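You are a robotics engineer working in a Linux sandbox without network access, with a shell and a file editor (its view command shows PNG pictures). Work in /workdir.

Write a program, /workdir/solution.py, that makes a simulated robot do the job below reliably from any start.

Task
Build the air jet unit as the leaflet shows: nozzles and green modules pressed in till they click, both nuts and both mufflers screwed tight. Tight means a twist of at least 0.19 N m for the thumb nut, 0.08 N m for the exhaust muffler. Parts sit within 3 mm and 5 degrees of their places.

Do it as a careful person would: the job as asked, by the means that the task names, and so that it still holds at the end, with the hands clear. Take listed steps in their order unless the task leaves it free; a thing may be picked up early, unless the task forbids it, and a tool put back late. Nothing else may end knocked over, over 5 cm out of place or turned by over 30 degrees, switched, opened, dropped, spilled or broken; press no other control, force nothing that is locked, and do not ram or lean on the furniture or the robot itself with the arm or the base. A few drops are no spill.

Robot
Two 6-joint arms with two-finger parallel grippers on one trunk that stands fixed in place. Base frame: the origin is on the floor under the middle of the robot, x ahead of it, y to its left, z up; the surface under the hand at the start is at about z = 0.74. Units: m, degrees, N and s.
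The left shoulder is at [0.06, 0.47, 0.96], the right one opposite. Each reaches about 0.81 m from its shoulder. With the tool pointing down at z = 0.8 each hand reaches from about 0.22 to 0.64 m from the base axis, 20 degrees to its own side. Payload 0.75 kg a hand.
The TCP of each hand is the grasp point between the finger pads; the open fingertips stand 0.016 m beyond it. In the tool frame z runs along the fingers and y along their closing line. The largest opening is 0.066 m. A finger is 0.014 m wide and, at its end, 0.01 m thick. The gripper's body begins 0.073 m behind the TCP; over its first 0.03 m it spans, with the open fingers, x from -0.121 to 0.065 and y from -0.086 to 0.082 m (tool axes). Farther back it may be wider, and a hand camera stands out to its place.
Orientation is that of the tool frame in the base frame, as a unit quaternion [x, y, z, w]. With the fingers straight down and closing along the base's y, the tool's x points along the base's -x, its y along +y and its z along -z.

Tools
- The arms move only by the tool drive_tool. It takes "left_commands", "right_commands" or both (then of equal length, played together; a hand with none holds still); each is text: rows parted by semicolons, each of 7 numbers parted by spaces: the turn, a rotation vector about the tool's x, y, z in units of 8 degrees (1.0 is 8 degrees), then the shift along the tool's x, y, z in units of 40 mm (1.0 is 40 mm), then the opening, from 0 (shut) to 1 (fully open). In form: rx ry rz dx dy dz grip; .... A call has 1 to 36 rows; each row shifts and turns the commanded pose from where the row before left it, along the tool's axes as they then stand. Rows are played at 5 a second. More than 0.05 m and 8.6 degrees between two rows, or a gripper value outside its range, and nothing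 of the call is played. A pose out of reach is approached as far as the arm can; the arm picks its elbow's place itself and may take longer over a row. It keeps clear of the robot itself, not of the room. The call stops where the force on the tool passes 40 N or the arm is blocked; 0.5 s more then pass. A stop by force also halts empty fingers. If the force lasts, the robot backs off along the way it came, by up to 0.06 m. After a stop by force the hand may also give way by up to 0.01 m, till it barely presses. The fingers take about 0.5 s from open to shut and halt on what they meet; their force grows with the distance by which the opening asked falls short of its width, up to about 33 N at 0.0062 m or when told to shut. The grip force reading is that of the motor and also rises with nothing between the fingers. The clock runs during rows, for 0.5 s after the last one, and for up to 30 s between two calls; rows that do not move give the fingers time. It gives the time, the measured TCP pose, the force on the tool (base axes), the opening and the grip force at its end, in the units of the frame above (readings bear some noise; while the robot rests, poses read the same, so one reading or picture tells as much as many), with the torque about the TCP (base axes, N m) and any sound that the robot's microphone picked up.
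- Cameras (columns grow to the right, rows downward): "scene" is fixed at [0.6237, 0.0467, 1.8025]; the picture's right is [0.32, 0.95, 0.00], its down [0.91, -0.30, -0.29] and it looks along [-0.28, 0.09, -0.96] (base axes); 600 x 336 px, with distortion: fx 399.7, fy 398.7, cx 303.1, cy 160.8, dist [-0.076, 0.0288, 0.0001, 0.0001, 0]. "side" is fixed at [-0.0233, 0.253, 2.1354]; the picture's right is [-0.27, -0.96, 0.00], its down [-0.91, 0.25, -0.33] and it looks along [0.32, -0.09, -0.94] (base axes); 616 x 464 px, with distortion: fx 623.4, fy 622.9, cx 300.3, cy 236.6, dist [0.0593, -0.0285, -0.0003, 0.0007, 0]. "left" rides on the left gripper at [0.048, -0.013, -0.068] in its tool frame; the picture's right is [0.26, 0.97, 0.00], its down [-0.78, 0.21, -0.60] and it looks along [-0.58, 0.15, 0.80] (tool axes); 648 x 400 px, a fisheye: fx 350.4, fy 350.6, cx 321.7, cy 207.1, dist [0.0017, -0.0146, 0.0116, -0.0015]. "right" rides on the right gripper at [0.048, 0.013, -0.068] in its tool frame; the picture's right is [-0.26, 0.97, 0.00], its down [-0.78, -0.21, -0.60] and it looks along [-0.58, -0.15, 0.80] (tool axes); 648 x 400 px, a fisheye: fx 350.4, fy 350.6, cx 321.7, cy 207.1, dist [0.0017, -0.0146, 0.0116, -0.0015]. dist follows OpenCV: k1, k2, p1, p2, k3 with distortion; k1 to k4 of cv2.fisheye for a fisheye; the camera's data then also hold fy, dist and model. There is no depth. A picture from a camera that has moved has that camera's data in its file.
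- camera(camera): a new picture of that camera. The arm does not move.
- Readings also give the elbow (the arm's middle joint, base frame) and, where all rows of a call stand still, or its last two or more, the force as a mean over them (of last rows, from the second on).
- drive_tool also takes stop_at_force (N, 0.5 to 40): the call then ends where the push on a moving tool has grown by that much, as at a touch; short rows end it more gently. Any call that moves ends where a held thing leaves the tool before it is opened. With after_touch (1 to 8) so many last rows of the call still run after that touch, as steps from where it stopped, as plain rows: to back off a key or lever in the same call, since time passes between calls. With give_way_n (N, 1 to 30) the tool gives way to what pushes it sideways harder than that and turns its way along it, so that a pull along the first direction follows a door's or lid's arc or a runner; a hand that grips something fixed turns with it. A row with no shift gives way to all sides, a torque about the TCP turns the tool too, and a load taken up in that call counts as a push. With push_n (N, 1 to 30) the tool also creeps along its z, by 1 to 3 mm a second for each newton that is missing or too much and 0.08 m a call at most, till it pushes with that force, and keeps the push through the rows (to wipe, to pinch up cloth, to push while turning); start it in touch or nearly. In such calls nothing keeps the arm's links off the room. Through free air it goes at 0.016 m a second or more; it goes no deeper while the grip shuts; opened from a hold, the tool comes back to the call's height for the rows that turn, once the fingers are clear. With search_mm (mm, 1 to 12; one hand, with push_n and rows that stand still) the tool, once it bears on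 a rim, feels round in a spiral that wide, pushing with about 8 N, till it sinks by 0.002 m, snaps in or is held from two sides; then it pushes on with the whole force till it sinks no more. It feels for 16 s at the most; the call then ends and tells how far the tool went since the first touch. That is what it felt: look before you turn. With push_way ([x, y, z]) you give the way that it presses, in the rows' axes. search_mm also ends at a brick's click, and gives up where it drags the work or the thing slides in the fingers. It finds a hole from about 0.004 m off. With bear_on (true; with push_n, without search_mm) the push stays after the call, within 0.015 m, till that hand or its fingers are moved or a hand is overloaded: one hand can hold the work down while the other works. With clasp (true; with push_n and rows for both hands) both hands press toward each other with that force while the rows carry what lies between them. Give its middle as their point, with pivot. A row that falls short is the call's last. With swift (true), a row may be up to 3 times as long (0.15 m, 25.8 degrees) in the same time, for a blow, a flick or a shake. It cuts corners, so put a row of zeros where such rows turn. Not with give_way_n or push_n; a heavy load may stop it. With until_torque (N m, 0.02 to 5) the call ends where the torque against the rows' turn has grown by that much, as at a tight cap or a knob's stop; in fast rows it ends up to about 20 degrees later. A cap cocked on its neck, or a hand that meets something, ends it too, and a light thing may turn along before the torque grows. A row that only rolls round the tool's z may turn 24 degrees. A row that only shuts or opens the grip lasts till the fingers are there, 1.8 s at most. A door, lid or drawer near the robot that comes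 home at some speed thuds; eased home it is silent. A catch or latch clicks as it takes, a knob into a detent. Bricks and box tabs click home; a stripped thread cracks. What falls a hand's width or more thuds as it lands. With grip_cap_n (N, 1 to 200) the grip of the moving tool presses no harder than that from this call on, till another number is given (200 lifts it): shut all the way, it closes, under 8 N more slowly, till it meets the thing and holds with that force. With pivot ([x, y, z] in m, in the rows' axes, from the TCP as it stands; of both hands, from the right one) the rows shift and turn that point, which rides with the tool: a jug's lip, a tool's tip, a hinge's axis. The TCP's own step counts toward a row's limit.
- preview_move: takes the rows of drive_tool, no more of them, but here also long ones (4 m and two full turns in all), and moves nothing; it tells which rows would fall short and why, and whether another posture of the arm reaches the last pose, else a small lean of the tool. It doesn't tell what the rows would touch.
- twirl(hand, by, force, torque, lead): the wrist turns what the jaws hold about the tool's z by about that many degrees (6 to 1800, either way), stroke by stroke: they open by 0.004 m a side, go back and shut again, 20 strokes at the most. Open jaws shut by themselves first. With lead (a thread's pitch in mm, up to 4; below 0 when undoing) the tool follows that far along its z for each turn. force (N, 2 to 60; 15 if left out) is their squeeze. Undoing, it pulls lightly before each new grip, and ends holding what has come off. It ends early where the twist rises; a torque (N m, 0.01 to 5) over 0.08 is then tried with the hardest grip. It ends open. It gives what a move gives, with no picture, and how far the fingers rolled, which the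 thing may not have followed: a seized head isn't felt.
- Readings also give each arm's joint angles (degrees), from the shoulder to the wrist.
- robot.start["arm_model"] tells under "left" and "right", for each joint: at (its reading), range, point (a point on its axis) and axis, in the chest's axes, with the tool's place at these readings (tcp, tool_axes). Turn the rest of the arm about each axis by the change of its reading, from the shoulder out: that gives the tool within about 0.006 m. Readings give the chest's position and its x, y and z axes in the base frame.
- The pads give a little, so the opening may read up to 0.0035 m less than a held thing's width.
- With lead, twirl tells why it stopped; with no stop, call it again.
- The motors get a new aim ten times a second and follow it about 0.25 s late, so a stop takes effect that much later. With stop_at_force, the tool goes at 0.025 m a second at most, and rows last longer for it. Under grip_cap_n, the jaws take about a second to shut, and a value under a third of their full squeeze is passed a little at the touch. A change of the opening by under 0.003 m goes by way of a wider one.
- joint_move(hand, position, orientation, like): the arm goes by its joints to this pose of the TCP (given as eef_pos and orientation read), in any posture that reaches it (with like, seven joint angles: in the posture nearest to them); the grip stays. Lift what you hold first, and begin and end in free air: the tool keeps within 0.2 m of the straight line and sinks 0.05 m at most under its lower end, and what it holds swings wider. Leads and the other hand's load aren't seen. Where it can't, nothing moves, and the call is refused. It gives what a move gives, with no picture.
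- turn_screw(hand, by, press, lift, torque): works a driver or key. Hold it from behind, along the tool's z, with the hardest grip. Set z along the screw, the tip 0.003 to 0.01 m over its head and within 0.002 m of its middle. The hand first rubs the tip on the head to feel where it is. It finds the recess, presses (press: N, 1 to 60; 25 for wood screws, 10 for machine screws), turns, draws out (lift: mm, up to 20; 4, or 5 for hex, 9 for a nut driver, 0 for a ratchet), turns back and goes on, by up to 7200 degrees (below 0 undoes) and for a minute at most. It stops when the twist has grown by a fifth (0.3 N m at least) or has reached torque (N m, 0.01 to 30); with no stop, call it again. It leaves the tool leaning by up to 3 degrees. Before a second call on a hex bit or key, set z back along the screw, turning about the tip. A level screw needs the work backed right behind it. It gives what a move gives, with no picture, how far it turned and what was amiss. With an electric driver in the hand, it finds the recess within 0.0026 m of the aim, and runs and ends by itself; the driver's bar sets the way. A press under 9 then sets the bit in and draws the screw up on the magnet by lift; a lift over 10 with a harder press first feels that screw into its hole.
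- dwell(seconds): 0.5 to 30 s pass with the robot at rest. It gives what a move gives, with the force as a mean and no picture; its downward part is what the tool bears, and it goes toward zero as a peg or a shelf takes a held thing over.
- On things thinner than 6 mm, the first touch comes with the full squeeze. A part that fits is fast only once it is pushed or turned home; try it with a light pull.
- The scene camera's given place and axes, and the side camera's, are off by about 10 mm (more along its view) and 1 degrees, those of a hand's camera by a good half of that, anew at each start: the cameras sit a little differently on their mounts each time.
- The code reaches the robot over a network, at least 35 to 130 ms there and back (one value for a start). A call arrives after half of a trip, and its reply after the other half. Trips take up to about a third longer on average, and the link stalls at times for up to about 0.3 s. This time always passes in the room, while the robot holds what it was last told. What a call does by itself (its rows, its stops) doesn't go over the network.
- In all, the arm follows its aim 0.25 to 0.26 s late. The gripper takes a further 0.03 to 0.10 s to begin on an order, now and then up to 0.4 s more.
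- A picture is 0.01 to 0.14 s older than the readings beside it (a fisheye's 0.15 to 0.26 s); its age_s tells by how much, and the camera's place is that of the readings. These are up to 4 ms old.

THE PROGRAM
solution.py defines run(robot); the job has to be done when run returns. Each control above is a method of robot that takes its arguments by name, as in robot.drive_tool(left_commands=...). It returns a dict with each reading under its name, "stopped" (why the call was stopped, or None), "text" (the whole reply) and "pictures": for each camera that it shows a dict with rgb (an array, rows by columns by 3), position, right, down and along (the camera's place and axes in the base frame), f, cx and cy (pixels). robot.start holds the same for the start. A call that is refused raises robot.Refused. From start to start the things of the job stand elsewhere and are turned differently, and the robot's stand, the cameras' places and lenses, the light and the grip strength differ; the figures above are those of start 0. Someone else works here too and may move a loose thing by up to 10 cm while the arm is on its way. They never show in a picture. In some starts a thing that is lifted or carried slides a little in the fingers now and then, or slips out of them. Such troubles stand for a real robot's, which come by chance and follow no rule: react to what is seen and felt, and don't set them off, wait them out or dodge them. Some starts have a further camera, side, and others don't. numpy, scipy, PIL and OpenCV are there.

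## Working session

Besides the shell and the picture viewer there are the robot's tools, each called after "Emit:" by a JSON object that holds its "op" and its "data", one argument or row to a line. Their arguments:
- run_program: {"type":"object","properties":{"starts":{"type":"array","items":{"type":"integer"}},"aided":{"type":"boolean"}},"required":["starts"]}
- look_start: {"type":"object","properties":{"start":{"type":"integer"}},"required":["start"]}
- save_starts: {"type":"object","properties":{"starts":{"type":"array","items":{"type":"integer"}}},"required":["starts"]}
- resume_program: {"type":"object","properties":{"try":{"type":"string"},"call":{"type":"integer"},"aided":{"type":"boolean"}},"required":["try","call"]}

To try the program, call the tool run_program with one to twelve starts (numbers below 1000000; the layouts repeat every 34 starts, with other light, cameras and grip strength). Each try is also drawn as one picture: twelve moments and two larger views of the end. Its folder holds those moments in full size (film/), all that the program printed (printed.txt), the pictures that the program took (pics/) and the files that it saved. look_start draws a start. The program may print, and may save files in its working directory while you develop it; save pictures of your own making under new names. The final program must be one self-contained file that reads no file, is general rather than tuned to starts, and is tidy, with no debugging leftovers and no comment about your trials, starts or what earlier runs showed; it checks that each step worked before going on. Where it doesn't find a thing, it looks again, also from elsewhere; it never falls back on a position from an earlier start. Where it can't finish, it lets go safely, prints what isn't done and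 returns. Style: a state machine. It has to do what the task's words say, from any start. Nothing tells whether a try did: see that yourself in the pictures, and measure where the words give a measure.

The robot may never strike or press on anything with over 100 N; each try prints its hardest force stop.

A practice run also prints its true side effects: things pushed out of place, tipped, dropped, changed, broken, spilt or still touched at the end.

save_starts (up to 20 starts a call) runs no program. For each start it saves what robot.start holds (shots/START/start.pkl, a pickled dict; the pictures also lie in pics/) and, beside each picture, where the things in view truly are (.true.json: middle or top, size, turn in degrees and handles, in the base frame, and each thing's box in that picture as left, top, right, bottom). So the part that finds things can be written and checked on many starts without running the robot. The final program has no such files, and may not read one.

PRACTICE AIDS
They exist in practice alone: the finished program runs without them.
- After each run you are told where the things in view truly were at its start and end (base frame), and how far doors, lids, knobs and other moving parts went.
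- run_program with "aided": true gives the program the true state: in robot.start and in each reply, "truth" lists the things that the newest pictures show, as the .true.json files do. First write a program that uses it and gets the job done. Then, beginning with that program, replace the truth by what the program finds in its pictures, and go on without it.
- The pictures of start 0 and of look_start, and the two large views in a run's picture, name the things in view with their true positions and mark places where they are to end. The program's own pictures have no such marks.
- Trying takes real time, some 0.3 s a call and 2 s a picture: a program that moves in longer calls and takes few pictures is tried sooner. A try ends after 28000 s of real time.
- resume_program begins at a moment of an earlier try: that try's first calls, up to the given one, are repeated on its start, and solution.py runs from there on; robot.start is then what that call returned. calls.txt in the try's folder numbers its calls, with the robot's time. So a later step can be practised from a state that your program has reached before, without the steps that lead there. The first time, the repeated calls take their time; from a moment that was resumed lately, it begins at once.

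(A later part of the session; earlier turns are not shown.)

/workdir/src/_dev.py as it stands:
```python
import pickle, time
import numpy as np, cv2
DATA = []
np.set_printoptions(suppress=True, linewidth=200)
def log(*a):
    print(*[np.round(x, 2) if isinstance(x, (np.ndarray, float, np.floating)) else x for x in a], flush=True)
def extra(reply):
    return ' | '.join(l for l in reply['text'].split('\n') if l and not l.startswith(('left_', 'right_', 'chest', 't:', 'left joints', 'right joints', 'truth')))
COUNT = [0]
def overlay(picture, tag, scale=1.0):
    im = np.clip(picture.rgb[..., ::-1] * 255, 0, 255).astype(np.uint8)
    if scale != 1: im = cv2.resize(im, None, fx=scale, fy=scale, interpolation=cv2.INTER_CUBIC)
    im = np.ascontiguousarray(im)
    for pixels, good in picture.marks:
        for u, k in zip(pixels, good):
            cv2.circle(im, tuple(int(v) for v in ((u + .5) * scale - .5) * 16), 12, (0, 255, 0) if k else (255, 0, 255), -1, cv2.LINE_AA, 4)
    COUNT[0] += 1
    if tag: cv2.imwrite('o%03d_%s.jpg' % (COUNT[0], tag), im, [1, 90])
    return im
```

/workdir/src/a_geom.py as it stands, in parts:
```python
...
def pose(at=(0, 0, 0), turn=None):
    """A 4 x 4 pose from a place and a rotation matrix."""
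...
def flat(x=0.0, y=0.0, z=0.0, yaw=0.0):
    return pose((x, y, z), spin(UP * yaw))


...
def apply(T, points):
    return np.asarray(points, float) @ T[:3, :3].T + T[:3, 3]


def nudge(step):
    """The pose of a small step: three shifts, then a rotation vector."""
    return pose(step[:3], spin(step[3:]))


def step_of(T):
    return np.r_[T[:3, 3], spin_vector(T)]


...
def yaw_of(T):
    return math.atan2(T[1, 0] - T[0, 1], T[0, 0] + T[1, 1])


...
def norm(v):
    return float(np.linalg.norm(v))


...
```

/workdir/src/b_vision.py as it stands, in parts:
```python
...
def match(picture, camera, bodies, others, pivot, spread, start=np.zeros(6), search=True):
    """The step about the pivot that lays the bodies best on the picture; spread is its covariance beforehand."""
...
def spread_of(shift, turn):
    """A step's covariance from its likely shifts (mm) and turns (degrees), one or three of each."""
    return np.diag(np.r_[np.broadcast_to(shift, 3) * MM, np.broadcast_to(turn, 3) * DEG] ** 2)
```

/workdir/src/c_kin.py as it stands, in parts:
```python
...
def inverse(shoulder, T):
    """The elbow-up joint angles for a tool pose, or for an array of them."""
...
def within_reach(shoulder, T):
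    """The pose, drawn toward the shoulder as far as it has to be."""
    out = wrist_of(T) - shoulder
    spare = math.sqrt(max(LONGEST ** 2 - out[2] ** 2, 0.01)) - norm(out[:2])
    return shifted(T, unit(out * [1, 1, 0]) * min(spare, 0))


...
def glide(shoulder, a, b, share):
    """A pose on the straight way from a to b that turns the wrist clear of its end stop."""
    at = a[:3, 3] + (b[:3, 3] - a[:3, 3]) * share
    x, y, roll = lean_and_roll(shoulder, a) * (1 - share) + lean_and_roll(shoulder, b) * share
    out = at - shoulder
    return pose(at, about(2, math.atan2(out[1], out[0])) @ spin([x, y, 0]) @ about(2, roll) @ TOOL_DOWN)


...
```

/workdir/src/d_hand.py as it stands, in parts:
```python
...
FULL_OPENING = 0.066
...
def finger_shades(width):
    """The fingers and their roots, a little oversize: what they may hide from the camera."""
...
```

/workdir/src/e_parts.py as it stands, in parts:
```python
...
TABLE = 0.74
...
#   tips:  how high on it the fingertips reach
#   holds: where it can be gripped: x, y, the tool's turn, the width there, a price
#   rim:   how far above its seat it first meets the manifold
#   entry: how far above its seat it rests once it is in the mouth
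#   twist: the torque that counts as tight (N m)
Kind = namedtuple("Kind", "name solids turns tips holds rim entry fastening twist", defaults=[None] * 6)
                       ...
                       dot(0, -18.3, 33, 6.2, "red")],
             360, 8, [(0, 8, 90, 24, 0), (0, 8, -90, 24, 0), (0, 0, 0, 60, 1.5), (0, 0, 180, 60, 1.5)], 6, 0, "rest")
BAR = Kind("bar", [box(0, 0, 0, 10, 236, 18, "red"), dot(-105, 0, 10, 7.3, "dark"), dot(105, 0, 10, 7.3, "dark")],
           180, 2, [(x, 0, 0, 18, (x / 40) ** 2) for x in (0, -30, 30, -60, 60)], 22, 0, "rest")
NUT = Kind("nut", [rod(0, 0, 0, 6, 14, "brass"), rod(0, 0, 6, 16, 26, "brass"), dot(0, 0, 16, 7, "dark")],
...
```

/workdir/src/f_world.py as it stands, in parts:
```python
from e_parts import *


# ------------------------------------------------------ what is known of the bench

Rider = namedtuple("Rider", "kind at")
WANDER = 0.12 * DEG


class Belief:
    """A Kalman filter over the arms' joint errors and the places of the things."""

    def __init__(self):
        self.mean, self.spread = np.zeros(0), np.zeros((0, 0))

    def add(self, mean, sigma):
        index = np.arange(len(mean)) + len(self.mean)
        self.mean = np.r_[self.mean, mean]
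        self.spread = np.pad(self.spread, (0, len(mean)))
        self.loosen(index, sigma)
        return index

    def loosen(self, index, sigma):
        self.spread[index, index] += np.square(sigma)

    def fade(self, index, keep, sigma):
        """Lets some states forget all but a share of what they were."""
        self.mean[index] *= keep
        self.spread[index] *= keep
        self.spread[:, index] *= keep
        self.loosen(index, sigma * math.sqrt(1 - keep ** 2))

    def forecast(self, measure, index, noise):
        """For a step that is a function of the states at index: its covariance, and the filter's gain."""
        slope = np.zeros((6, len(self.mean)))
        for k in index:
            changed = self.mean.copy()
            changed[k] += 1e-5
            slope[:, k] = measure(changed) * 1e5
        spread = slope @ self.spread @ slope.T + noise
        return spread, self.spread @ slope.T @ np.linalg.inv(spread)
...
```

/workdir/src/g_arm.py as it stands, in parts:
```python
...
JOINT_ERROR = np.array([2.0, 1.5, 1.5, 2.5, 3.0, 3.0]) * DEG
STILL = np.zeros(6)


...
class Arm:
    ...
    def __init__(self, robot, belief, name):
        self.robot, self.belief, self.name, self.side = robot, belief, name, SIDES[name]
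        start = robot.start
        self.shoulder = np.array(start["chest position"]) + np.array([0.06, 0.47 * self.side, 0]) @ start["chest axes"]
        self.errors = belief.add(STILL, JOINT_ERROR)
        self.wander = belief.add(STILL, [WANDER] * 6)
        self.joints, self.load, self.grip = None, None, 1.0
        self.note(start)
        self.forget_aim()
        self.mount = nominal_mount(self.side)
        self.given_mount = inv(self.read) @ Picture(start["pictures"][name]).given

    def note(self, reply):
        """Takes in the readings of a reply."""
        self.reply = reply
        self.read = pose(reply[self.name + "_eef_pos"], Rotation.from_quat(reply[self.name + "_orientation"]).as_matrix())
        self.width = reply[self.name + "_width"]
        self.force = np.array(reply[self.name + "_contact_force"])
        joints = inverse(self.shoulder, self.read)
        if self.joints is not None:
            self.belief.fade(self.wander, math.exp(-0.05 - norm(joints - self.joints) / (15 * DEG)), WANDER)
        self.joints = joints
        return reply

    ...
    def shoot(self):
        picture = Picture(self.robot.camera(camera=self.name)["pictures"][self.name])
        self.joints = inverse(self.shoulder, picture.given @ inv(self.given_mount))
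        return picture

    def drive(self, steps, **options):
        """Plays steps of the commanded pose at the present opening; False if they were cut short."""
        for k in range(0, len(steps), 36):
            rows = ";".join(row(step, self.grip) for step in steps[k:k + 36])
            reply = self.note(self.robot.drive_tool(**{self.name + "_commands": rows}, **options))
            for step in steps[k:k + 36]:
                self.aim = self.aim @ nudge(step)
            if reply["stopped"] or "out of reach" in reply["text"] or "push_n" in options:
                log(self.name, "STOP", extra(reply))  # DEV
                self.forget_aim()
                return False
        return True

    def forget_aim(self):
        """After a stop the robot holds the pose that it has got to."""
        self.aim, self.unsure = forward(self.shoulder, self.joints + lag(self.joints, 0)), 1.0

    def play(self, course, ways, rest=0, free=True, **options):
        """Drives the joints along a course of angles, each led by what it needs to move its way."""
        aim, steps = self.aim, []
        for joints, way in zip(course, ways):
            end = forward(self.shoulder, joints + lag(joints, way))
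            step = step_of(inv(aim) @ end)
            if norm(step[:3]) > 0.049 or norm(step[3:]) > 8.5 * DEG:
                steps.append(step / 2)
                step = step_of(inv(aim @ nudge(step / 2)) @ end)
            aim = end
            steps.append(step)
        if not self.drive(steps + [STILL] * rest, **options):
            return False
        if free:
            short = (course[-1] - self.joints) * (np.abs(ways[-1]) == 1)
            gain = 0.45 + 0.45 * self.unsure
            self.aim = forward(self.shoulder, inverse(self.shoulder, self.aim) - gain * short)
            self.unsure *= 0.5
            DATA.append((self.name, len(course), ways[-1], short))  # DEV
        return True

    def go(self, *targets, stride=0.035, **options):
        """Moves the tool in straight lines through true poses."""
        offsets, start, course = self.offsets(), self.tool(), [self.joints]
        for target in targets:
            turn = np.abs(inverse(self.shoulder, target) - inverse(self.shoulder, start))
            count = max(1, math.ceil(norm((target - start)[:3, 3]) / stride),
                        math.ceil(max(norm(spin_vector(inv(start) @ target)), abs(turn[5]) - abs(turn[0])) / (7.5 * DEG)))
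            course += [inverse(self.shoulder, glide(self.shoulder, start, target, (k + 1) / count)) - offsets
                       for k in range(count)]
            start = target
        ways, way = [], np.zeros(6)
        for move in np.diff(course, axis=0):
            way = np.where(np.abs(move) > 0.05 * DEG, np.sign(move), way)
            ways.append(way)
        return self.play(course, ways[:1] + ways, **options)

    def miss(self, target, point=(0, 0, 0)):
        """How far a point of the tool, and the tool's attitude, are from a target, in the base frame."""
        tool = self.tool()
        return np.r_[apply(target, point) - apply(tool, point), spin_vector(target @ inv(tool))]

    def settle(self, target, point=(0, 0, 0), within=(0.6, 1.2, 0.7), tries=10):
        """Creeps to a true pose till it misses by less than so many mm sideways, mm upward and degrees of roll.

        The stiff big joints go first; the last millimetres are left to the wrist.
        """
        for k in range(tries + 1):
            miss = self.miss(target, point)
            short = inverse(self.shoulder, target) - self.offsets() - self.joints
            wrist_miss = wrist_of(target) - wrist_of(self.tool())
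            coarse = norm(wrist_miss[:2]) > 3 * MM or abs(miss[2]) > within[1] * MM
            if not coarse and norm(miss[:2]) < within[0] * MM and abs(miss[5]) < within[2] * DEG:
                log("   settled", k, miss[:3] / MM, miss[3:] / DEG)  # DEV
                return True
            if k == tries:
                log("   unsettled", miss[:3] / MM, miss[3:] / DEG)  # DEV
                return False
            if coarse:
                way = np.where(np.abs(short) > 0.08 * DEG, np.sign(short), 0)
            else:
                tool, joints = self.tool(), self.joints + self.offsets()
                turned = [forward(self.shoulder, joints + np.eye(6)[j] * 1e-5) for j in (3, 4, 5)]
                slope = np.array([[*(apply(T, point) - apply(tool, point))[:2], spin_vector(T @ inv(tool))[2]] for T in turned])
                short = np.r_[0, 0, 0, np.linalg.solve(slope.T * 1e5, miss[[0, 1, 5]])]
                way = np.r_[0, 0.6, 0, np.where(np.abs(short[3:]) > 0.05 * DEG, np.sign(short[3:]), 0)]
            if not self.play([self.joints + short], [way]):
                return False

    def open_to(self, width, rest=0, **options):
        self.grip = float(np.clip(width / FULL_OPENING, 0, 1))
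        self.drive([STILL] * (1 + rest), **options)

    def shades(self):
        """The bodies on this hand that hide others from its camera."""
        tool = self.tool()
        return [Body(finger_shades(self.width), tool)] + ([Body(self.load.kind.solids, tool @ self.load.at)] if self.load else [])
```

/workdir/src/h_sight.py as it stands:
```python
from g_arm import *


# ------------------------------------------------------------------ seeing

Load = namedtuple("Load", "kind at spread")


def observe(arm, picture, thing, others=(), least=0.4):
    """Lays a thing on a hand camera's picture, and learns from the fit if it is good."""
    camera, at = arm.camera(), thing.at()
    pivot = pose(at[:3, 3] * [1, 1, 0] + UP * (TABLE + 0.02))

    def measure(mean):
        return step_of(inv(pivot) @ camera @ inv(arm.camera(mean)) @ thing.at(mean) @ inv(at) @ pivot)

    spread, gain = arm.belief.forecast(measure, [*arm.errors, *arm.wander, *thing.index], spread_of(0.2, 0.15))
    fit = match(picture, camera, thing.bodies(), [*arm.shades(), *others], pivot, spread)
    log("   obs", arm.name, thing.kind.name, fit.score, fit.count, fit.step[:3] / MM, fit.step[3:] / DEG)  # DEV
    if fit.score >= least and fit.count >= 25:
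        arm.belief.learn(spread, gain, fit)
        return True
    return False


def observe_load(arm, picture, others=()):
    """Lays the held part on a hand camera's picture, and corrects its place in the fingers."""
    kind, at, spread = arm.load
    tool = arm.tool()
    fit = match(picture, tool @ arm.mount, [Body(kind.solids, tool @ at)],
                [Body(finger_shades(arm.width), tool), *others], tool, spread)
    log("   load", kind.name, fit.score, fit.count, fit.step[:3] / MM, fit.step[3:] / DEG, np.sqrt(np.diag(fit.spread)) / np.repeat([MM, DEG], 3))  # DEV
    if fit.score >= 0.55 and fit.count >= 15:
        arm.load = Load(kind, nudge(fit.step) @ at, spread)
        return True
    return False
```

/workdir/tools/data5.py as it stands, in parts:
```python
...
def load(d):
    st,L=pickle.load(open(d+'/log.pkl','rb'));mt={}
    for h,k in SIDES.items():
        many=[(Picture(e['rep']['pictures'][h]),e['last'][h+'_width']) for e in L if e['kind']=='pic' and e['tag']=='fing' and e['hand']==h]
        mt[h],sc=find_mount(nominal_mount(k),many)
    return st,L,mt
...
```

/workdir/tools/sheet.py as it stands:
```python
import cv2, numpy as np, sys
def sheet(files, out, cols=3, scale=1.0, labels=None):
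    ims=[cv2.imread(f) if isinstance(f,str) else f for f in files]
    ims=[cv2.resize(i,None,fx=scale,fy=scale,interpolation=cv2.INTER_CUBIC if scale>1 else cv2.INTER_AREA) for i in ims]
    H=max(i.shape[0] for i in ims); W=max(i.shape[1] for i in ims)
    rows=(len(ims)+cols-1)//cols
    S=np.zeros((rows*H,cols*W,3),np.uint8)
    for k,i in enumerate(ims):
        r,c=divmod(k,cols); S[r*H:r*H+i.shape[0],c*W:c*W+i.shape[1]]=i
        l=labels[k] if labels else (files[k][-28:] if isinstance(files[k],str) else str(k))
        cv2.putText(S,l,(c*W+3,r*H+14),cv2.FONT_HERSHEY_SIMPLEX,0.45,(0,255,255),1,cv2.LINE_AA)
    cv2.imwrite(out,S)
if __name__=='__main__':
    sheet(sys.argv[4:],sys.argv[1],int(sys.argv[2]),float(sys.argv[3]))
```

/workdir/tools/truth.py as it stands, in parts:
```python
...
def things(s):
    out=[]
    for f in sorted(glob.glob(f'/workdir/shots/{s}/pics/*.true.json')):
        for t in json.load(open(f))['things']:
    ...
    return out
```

```bash
cd /workdir/src && python3 - <<'E'
import re
def sub(f,a,b,n=1):
    s=open(f).read(); assert a in s,(f,a); open(f,'w').write(s.replace(a,b,n))

open('_dev.py','w').write('''import pickle, time, os
import numpy as np, cv2
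DATA = []
np.set_printoptions(suppress=True, linewidth=200)
LOG = {}
def log(*a):
    if 'f' not in LOG: LOG['f'] = open('log.txt', 'w')
    print(*[np.round(x, 2) if isinstance(x, (np.ndarray, float, np.floating)) else x for x in a], file=LOG['f'], flush=True)
def say(*a):
    log(*a); print(*[np.round(x, 2) if isinstance(x, (np.ndarray, float, np.floating)) else x for x in a], flush=True)
def extra(reply):
    return ' | '.join(l for l in reply['text'].split('\\n') if l and not l.startswith(('left_', 'right_', 'chest', 't:', 'left joints', 'right joints', 'truth')))
COUNT = [0]
def overlay(picture, tag, scale=1.0):
    im = np.clip(picture.rgb[..., ::-1] * 255, 0, 255).astype(np.uint8)
    if scale != 1: im = cv2.resize(im, None, fx=scale, fy=scale, interpolation=cv2.INTER_CUBIC)
    im = np.ascontiguousarray(im)
    for pixels, good in picture.marks:
        for u, k in zip(pixels, good):
            cv2.circle(im, tuple(int(v) for v in ((u + .5) * scale - .5) * 16), 12, (0, 255, 0) if k else (255, 0, 255), -1, cv2.LINE_AA, 4)
    if tag: cv2.imwrite('o%03d_%s.jpg' % (getattr(picture, 'number', 0), tag), im, [1, 85])
    return im
class Spy:
    """Counts calls and keeps what is needed to look at the pictures offline."""
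    def __init__(s, robot): s.r, s.start, s.n, s.t, s.truth = robot, robot.start, 0, 0, None
    def __getattr__(s, name):
        f = getattr(s.r, name)
        def call(**k):
            r = f(**k); s.n += 1; s.t = r.get('t', s.t); s.truth = r.get('truth', s.truth)
            if 'heard' in r['text']: log('      [%d]' % s.n, [l for l in r['text'].split('\\n') if 'heard' in l])
            return r
        return call
SHOTS = []
def shot(arm, picture):
    if SHOTS: overlay(SHOTS.pop(), 'p')
    COUNT[0] += 1; picture.number = COUNT[0]; SHOTS.append(picture)
    log('   pic', picture.number, 'call', arm.robot.n if hasattr(arm.robot, 'n') else 0, arm.name)
''')

# ---- parts
s=open('e_parts.py').read()
s=s.replace('''#   holds: where it can be gripped: x, y, the tool's turn, the width there, a price
#   rim:   how far above its seat it first meets the manifold
#   entry: how far above its seat it rests once it is in the mouth
''','''#   holds: where it can be gripped: x, y, the tool's turn, the width there, a price
#   rim:   how far above its seat it first meets the manifold
#   entry: how far above its seat it is safely in the mouth
''')
s=s.replace("(0, 0, 180, 60, 1.5)], 6, 0, \"rest\")","(0, 0, 180, 60, 1.5)], 6, 1, \"rest\")")
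s=s.replace("180, 2, [(x, 0, 0, 18, (x / 40) ** 2) for x in (0, -30, 30, -60, 60)], 22, 0, \"rest\")","180, 4, [(x, 0, 0, 18, (x / 40) ** 2) for x in (0, -42, 42)], 22, 6, \"rest\")")
open('e_parts.py','w').write(s)

open('f_world.py','w').write('''from e_parts import *


# ------------------------------------------------------ what is known of the bench

class Setback(Exception):
    """A step did not go as planned."""


class Belief:
    """A Kalman filter over the arms' joint errors and the places of the things."""

    def __init__(self):
        self.mean, self.spread = np.zeros(0), np.zeros((0, 0))

    def add(self, sigma):
        index = np.arange(len(sigma)) + len(self.mean)
        self.mean, self.spread = np.pad(self.mean, (0, len(sigma))), np.pad(self.spread, (0, len(sigma)))
        self.loosen(index, sigma)
        return index

    def loosen(self, index, sigma):
        self.spread[index, index] += np.square(sigma)

    def doubt(self, index, sigma, keep=0.0):
        """Forgets all but a share of the certainty about some states."""
        self.spread[index] *= keep
        self.spread[:, index] *= keep
        self.loosen(index, np.multiply(sigma, math.sqrt(1 - keep ** 2)))

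    def fade(self, index, sigma, keep):
        self.mean[index] *= keep
        self.doubt(index, sigma, keep)

    def forecast(self, measure, index, noise):
        """For a step that is a function of the states at index: its covariance, and the filter's gain."""
        slope = np.zeros((6, len(self.mean)))
        for k in index:
            changed = self.mean.copy()
            changed[k] += 1e-5
            slope[:, k] = measure(changed) * 1e5
        spread = slope @ self.spread @ slope.T + noise
        return spread, self.spread @ slope.T @ np.linalg.inv(spread)

    def learn(self, spread, gain, fit):
        self.mean = self.mean + gain @ fit.step
        self.spread = self.spread - gain @ (spread - fit.spread) @ gain.T
        self.spread = (self.spread + self.spread.T) / 2


class Part:
    """One of the pieces to be fitted, with its pose on the thing that it belongs to."""

    def __init__(self, kind, at=np.eye(4)):
        self.kind, self.at, self.seated = kind, at, False


class Thing:
    """What rests on the table in one piece: the manifold or the tray with their parts, or a single part."""

    def __init__(self, belief, kind, parts=None):
        self.belief, self.kind, self.index = belief, kind, belief.add(np.zeros(3))
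        self.single = parts is None
        self.solids, self.parts = ([], [Part(kind)]) if self.single else (kind.solids, parts)

    def put(self, at, shift, turn):
        """Takes it to be at that pose, give or take so many mm and degrees."""
        self.belief.mean[self.index] = at[0, 3], at[1, 3], yaw_of(at)
        self.belief.doubt(self.index, [shift * MM, shift * MM, turn * DEG])

    def loosen(self, shift, turn):
        self.belief.loosen(self.index, [shift * MM, shift * MM, turn * DEG])

    def at(self, mean=None):
        x, y, yaw = (self.belief.mean if mean is None else mean)[self.index]
        return flat(x, y, TABLE, yaw)

    def bodies(self, at=None, but=None):
        at = self.at() if at is None else at
        return [Body(self.solids, at)] + [Body(part.kind.solids, at @ part.at) for part in self.parts if part is not but]


def corners_of(bodies):
    return np.vstack([apply(at, solid.corners) for solids, at in bodies for solid in solids])
''')

f='g_arm.py'
sub(f,"STILL = np.zeros(6)\n","WANDER = np.full(6, 0.12 * DEG)\nSTILL = np.zeros(6)\n")
sub(f,"""        self.errors = belief.add(STILL, JOINT_ERROR)
        self.wander = belief.add(STILL, [WANDER] * 6)
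""","""        self.errors, self.wander = belief.add(JOINT_ERROR), belief.add(WANDER)
""")
sub(f,"""        self.force = np.array(reply[self.name + "_contact_force"])
""","""        self.twist = -float(np.array(reply[self.name + "_wrist_torque"]) @ self.read[:3, 2])
        self.force = np.array(reply[self.name + "_contact_force"])  # DEV
""")
sub(f,"self.belief.fade(self.wander, math.exp(-0.05 - norm(joints - self.joints) / (15 * DEG)), WANDER)","self.belief.fade(self.wander, WANDER, math.exp(-0.05 - norm(joints - self.joints) / (15 * DEG)))")
sub(f,"""        self.joints = inverse(self.shoulder, picture.given @ inv(self.given_mount))
""","""        self.joints = inverse(self.shoulder, picture.given @ inv(self.given_mount))
        shot(self, picture)  # DEV
""")
sub(f,"""            if reply["stopped"] or "out of reach" in reply["text"] or "push_n" in options:
                log(self.name, "STOP", extra(reply))  # DEV
                self.forget_aim()
                return False
        return True
""","""            cut = bool(reply["stopped"]) or "out of reach" in reply["text"]
            if cut or "push_n" in options:
                log("   STOP", self.name, self.force, extra(reply))  # DEV
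                self.forget_aim()
            if self.load and self.width < 4 * MM:
                raise Setback("the %s has left the fingers" % self.load.kind.name)
            if cut:
                return False
        return True
""")
sub(f,"""            course += [inverse(self.shoulder, glide(self.shoulder, start, target, (k + 1) / count)) - offsets
                       for k in range(count)]
""","""            poses = [glide(self.shoulder, start, target, (k + 1) / count) for k in range(count)]
            course += [inverse(self.shoulder, within_reach(self.shoulder, T)) - offsets for T in poses]
""")
sub(f,"""    def miss(self,""","""    def move(self, *targets, **options):
        \"\"\"Goes through free air.\"\"\"
        if not self.go(*targets, **options):
            raise Setback("the %s hand was stopped on its way" % self.name)

    def miss(self,""")
sub(f,"""        for k in range(tries + 1):
            miss =""","""        target = within_reach(self.shoulder, target)
        for k in range(tries + 1):
            miss =""")
sub(f,"""            DATA.append((self.name, len(course), ways[-1], short))  # DEV
""","")
sub(f,"""    def open_to(self, width, rest=0, **options):
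        self.grip = float(np.clip(width / FULL_OPENING, 0, 1))
        self.drive([STILL] * (1 + rest), **options)
""","""    def set_opening(self, width):
        \"\"\"The opening, in mm, that the next rows ask for.\"\"\"
        self.grip = float(np.clip(width * MM / FULL_OPENING, 0, 1))

    def open_to(self, width):
        self.load = None
        self.set_opening(width)
        self.drive([STILL] * 2)

    def shut_on(self, width, **options):
        \"\"\"Shuts the fingers; True if they hold something of that width.\"\"\"
        self.set_opening(0)
        self.drive([STILL], **options)
        log("   shut", self.width / MM, self.reply[self.name + "_finger_force"], self.force)  # DEV
        return width - 4.5 < self.width / MM < width + 2.5

    def load_at(self):
        return self.tool() @ self.load.at
""")
sub(f,"""        tool = self.tool()
        return [Body(finger_shades(self.width), tool)] + ([Body(self.load.kind.solids, tool @ self.load.at)] if self.load else [])
""","""        fingers = Body(finger_shades(self.width), self.tool())
        return [fingers, Body(self.load.kind.solids, self.load_at())] if self.load else [fingers]
""")

open('h_sight.py','w').write('''from g_arm import *


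# ------------------------------------------------------------------ seeing

Load = namedtuple("Load", "kind at")
IN_HAND = spread_of((1.5, 0.4, 1.5), (1, 2, 1))
SLIDES = [np.r_[x * MM, 0, z * MM, 0, turn * DEG, 0] for x, z, turn in
          ((0, 0, 0), (0, 4, 0), (4, 0, 0), (-4, 0, 0), (0, -4, 0), (0, 8, 0), (0, 0, 10), (0, 0, -10))]


def good(fit, least=0.55):
    return fit.score >= least and fit.count >= 15


def merit(fit):
    return fit.score ** 2 * math.sqrt(fit.count)


def fit_thing(arm, picture, thing, others):
    """Lays a thing on a hand camera's picture: the fit, and what the filter needs to learn from it."""
    camera, at = arm.camera(), thing.at()
    pivot = pose(at[:3, 3] + UP * 0.02)

    def measure(mean):
        return step_of(inv(pivot) @ camera @ inv(arm.camera(mean)) @ thing.at(mean) @ inv(at) @ pivot)

    spread, gain = arm.belief.forecast(measure, [*arm.errors, *arm.wander, *thing.index], spread_of(0.2, 0.15))
    fit = match(picture, camera, thing.bodies(), [*arm.shades(), *others], pivot, spread)
    log("   obs", thing.kind.name, fit.score, fit.count, fit.step[:3] / MM, fit.step[3:] / DEG)  # DEV
    return spread, gain, fit


def observe(arm, picture, thing, others=()):
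    """Learns from a picture of a thing; False if it doesn't show the thing there."""
    spread, gain, fit = fit_thing(arm, picture, thing, others)
    if good(fit):
        arm.belief.learn(spread, gain, fit)
    return good(fit)


def observe_part(arm, picture, kind, at, others, spread):
    """The pose in which a picture shows a part that should be about there, or None."""
    fit = match(picture, arm.camera(), [Body(kind.solids, at)], [*arm.shades(), *others], at, spread)
    log("   part", kind.name, fit.score, fit.count, fit.step[:3] / MM, fit.step[3:] / DEG)  # DEV
    return at @ nudge(fit.step) if good(fit, 0.5) else None


def observe_load(arm, picture, others):
    """Corrects the held part's place in the fingers, also where it has slid; False if it isn't made out."""
    kind, at = arm.load
    tool, fits = arm.tool(), []
    for slide in SLIDES:
        start = nudge(slide) @ at
        fit = match(picture, tool @ arm.mount, [Body(kind.solids, tool @ start)],
                    [Body(finger_shades(arm.width), tool), *others], tool, IN_HAND)
        log("   load", kind.name, fit.score, fit.count, fit.step[:3] / MM, fit.step[3:] / DEG, "" if not fits else "slid")  # DEV
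        fits.append((merit(fit) * (0.85 if fits else 1), fit, nudge(fit.step) @ start))
        if good(fits[0][1], 0.7):
            break
    _, fit, at = max(fits, key=lambda entry: entry[0])
    if good(fit):
        arm.load = Load(kind, at)
    return good(fit)
''')
E
python3 - <<'E'
import sys,pickle; sys.path[:0]=['/workdir/src']
import numpy as np
for s in range(34):
    d=pickle.load(open(f'/workdir/shots/{s}/start.pkl','rb'));print(s,np.round(d['pictures']['scene']['position'],2),end='; ')
E
```

```text
0 [0.62 0.05 1.8 ]; 1 [0.61 0.2  1.79]; 2 [-0.05  0.38  2.17]; 3 [-0.12  0.23  2.08]; 4 [0.77 0.46 2.06]; 5 [0.55 0.22 2.17]; 6 [ 0.64 -0.08  1.78]; 7 [0.5  0.37 2.14]; 8 [0.15 0.36 1.74]; 9 [0.25 0.34 1.77]; 10 [0.74 0.03 2.11]; 11 [0.33 0.08 1.81]; 12 [0.65 0.21 1.73]; 13 [0.02 0.14 1.72]; 14 [0.02 0.06 1.73]; 15 [0.12 0.25 1.78]; 16 [ 0.65 -0.11  2.14]; 17 [ 0.52 -0.12  1.74]; 18 [0.31 0.34 1.79]; 19 [0.43 0.41 1.78]; 20 [0.15 0.36 1.78]; 21 [0.19 0.11 1.97]; 22 [-0.01  0.17  2.15]; 23 [ 0.62 -0.05  2.17]; 24 [0.45 0.31 1.83]; 25 [0.26 0.28 1.79]; 26 [0.27 0.44 1.76]; 27 [0.32 0.2  1.83]; 28 [0.53 0.07 2.01]; 29 [0.57 0.31 1.78]; 30 [0.13 0.25 1.82]; 31 [0.06 0.25 1.81]; 32 [0.26 0.26 1.79]; 33 [0.23 0.35 1.79]; 
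```

```bash
cd /workdir && ls runs/013_start2 | tr '\n' ' ' | cut -c1-1200; python3 - <<'E'
import cv2,glob,sys
sys.path.insert(0,'tools')
from sheet import sheet
fs=sorted(glob.glob('runs/013_start2/o*'))
sc=[f for f in fs if 'screw' in f];i=fs.index(sc[0])
pick=[fs[i-6],fs[i-5],fs[i-3],fs[i-1],sc[0],sc[5]]
sheet([cv2.imread(f)[110:330,220:480] for f in pick],'v/a.png',3,2,[f[-16:] for f in pick])
E
```

```text
calls.txt film film.png o001_cal.jpg o002_cal.jpg o003_cal.jpg o004_cal.jpg o005_cal.jpg o006_hover.jpg o007_held.jpg o008_over.jpg o009_near.jpg o010_near.jpg o011_sunk.jpg o012_done.jpg o013_hover.jpg o014_held.jpg o015_over.jpg o016_near.jpg o017_sunk.jpg o018_done.jpg o019_hover.jpg o020_held.jpg o021_over.jpg o022_near.jpg o023_sunk.jpg o024_sunk.jpg o025_done.jpg o026_hover.jpg o027_held.jpg o028_over.jpg o029_near.jpg o030_near.jpg o031_sunk.jpg o032_screw.jpg o033_screw.jpg o034_screw.jpg o035_screw.jpg o036_screw.jpg o037_screw.jpg o038_screw.jpg o039_screw.jpg o040_hover.jpg o041_held.jpg o042_over.jpg o043_near.jpg o044_near.jpg o045_sunk.jpg o046_pushed.jpg o047_screw.jpg o048_screw.jpg o049_screw.jpg o050_screw.jpg o051_screw.jpg o052_screw.jpg o053_screw.jpg o054_screw.jpg o055_screw.jpg o056_screw.jpg o057_screw.jpg o058_screw.jpg o059_screw.jpg o060_screw.jpg o061_screw.jpg o062_screw.jpg pics printed.txt solution.py 
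```

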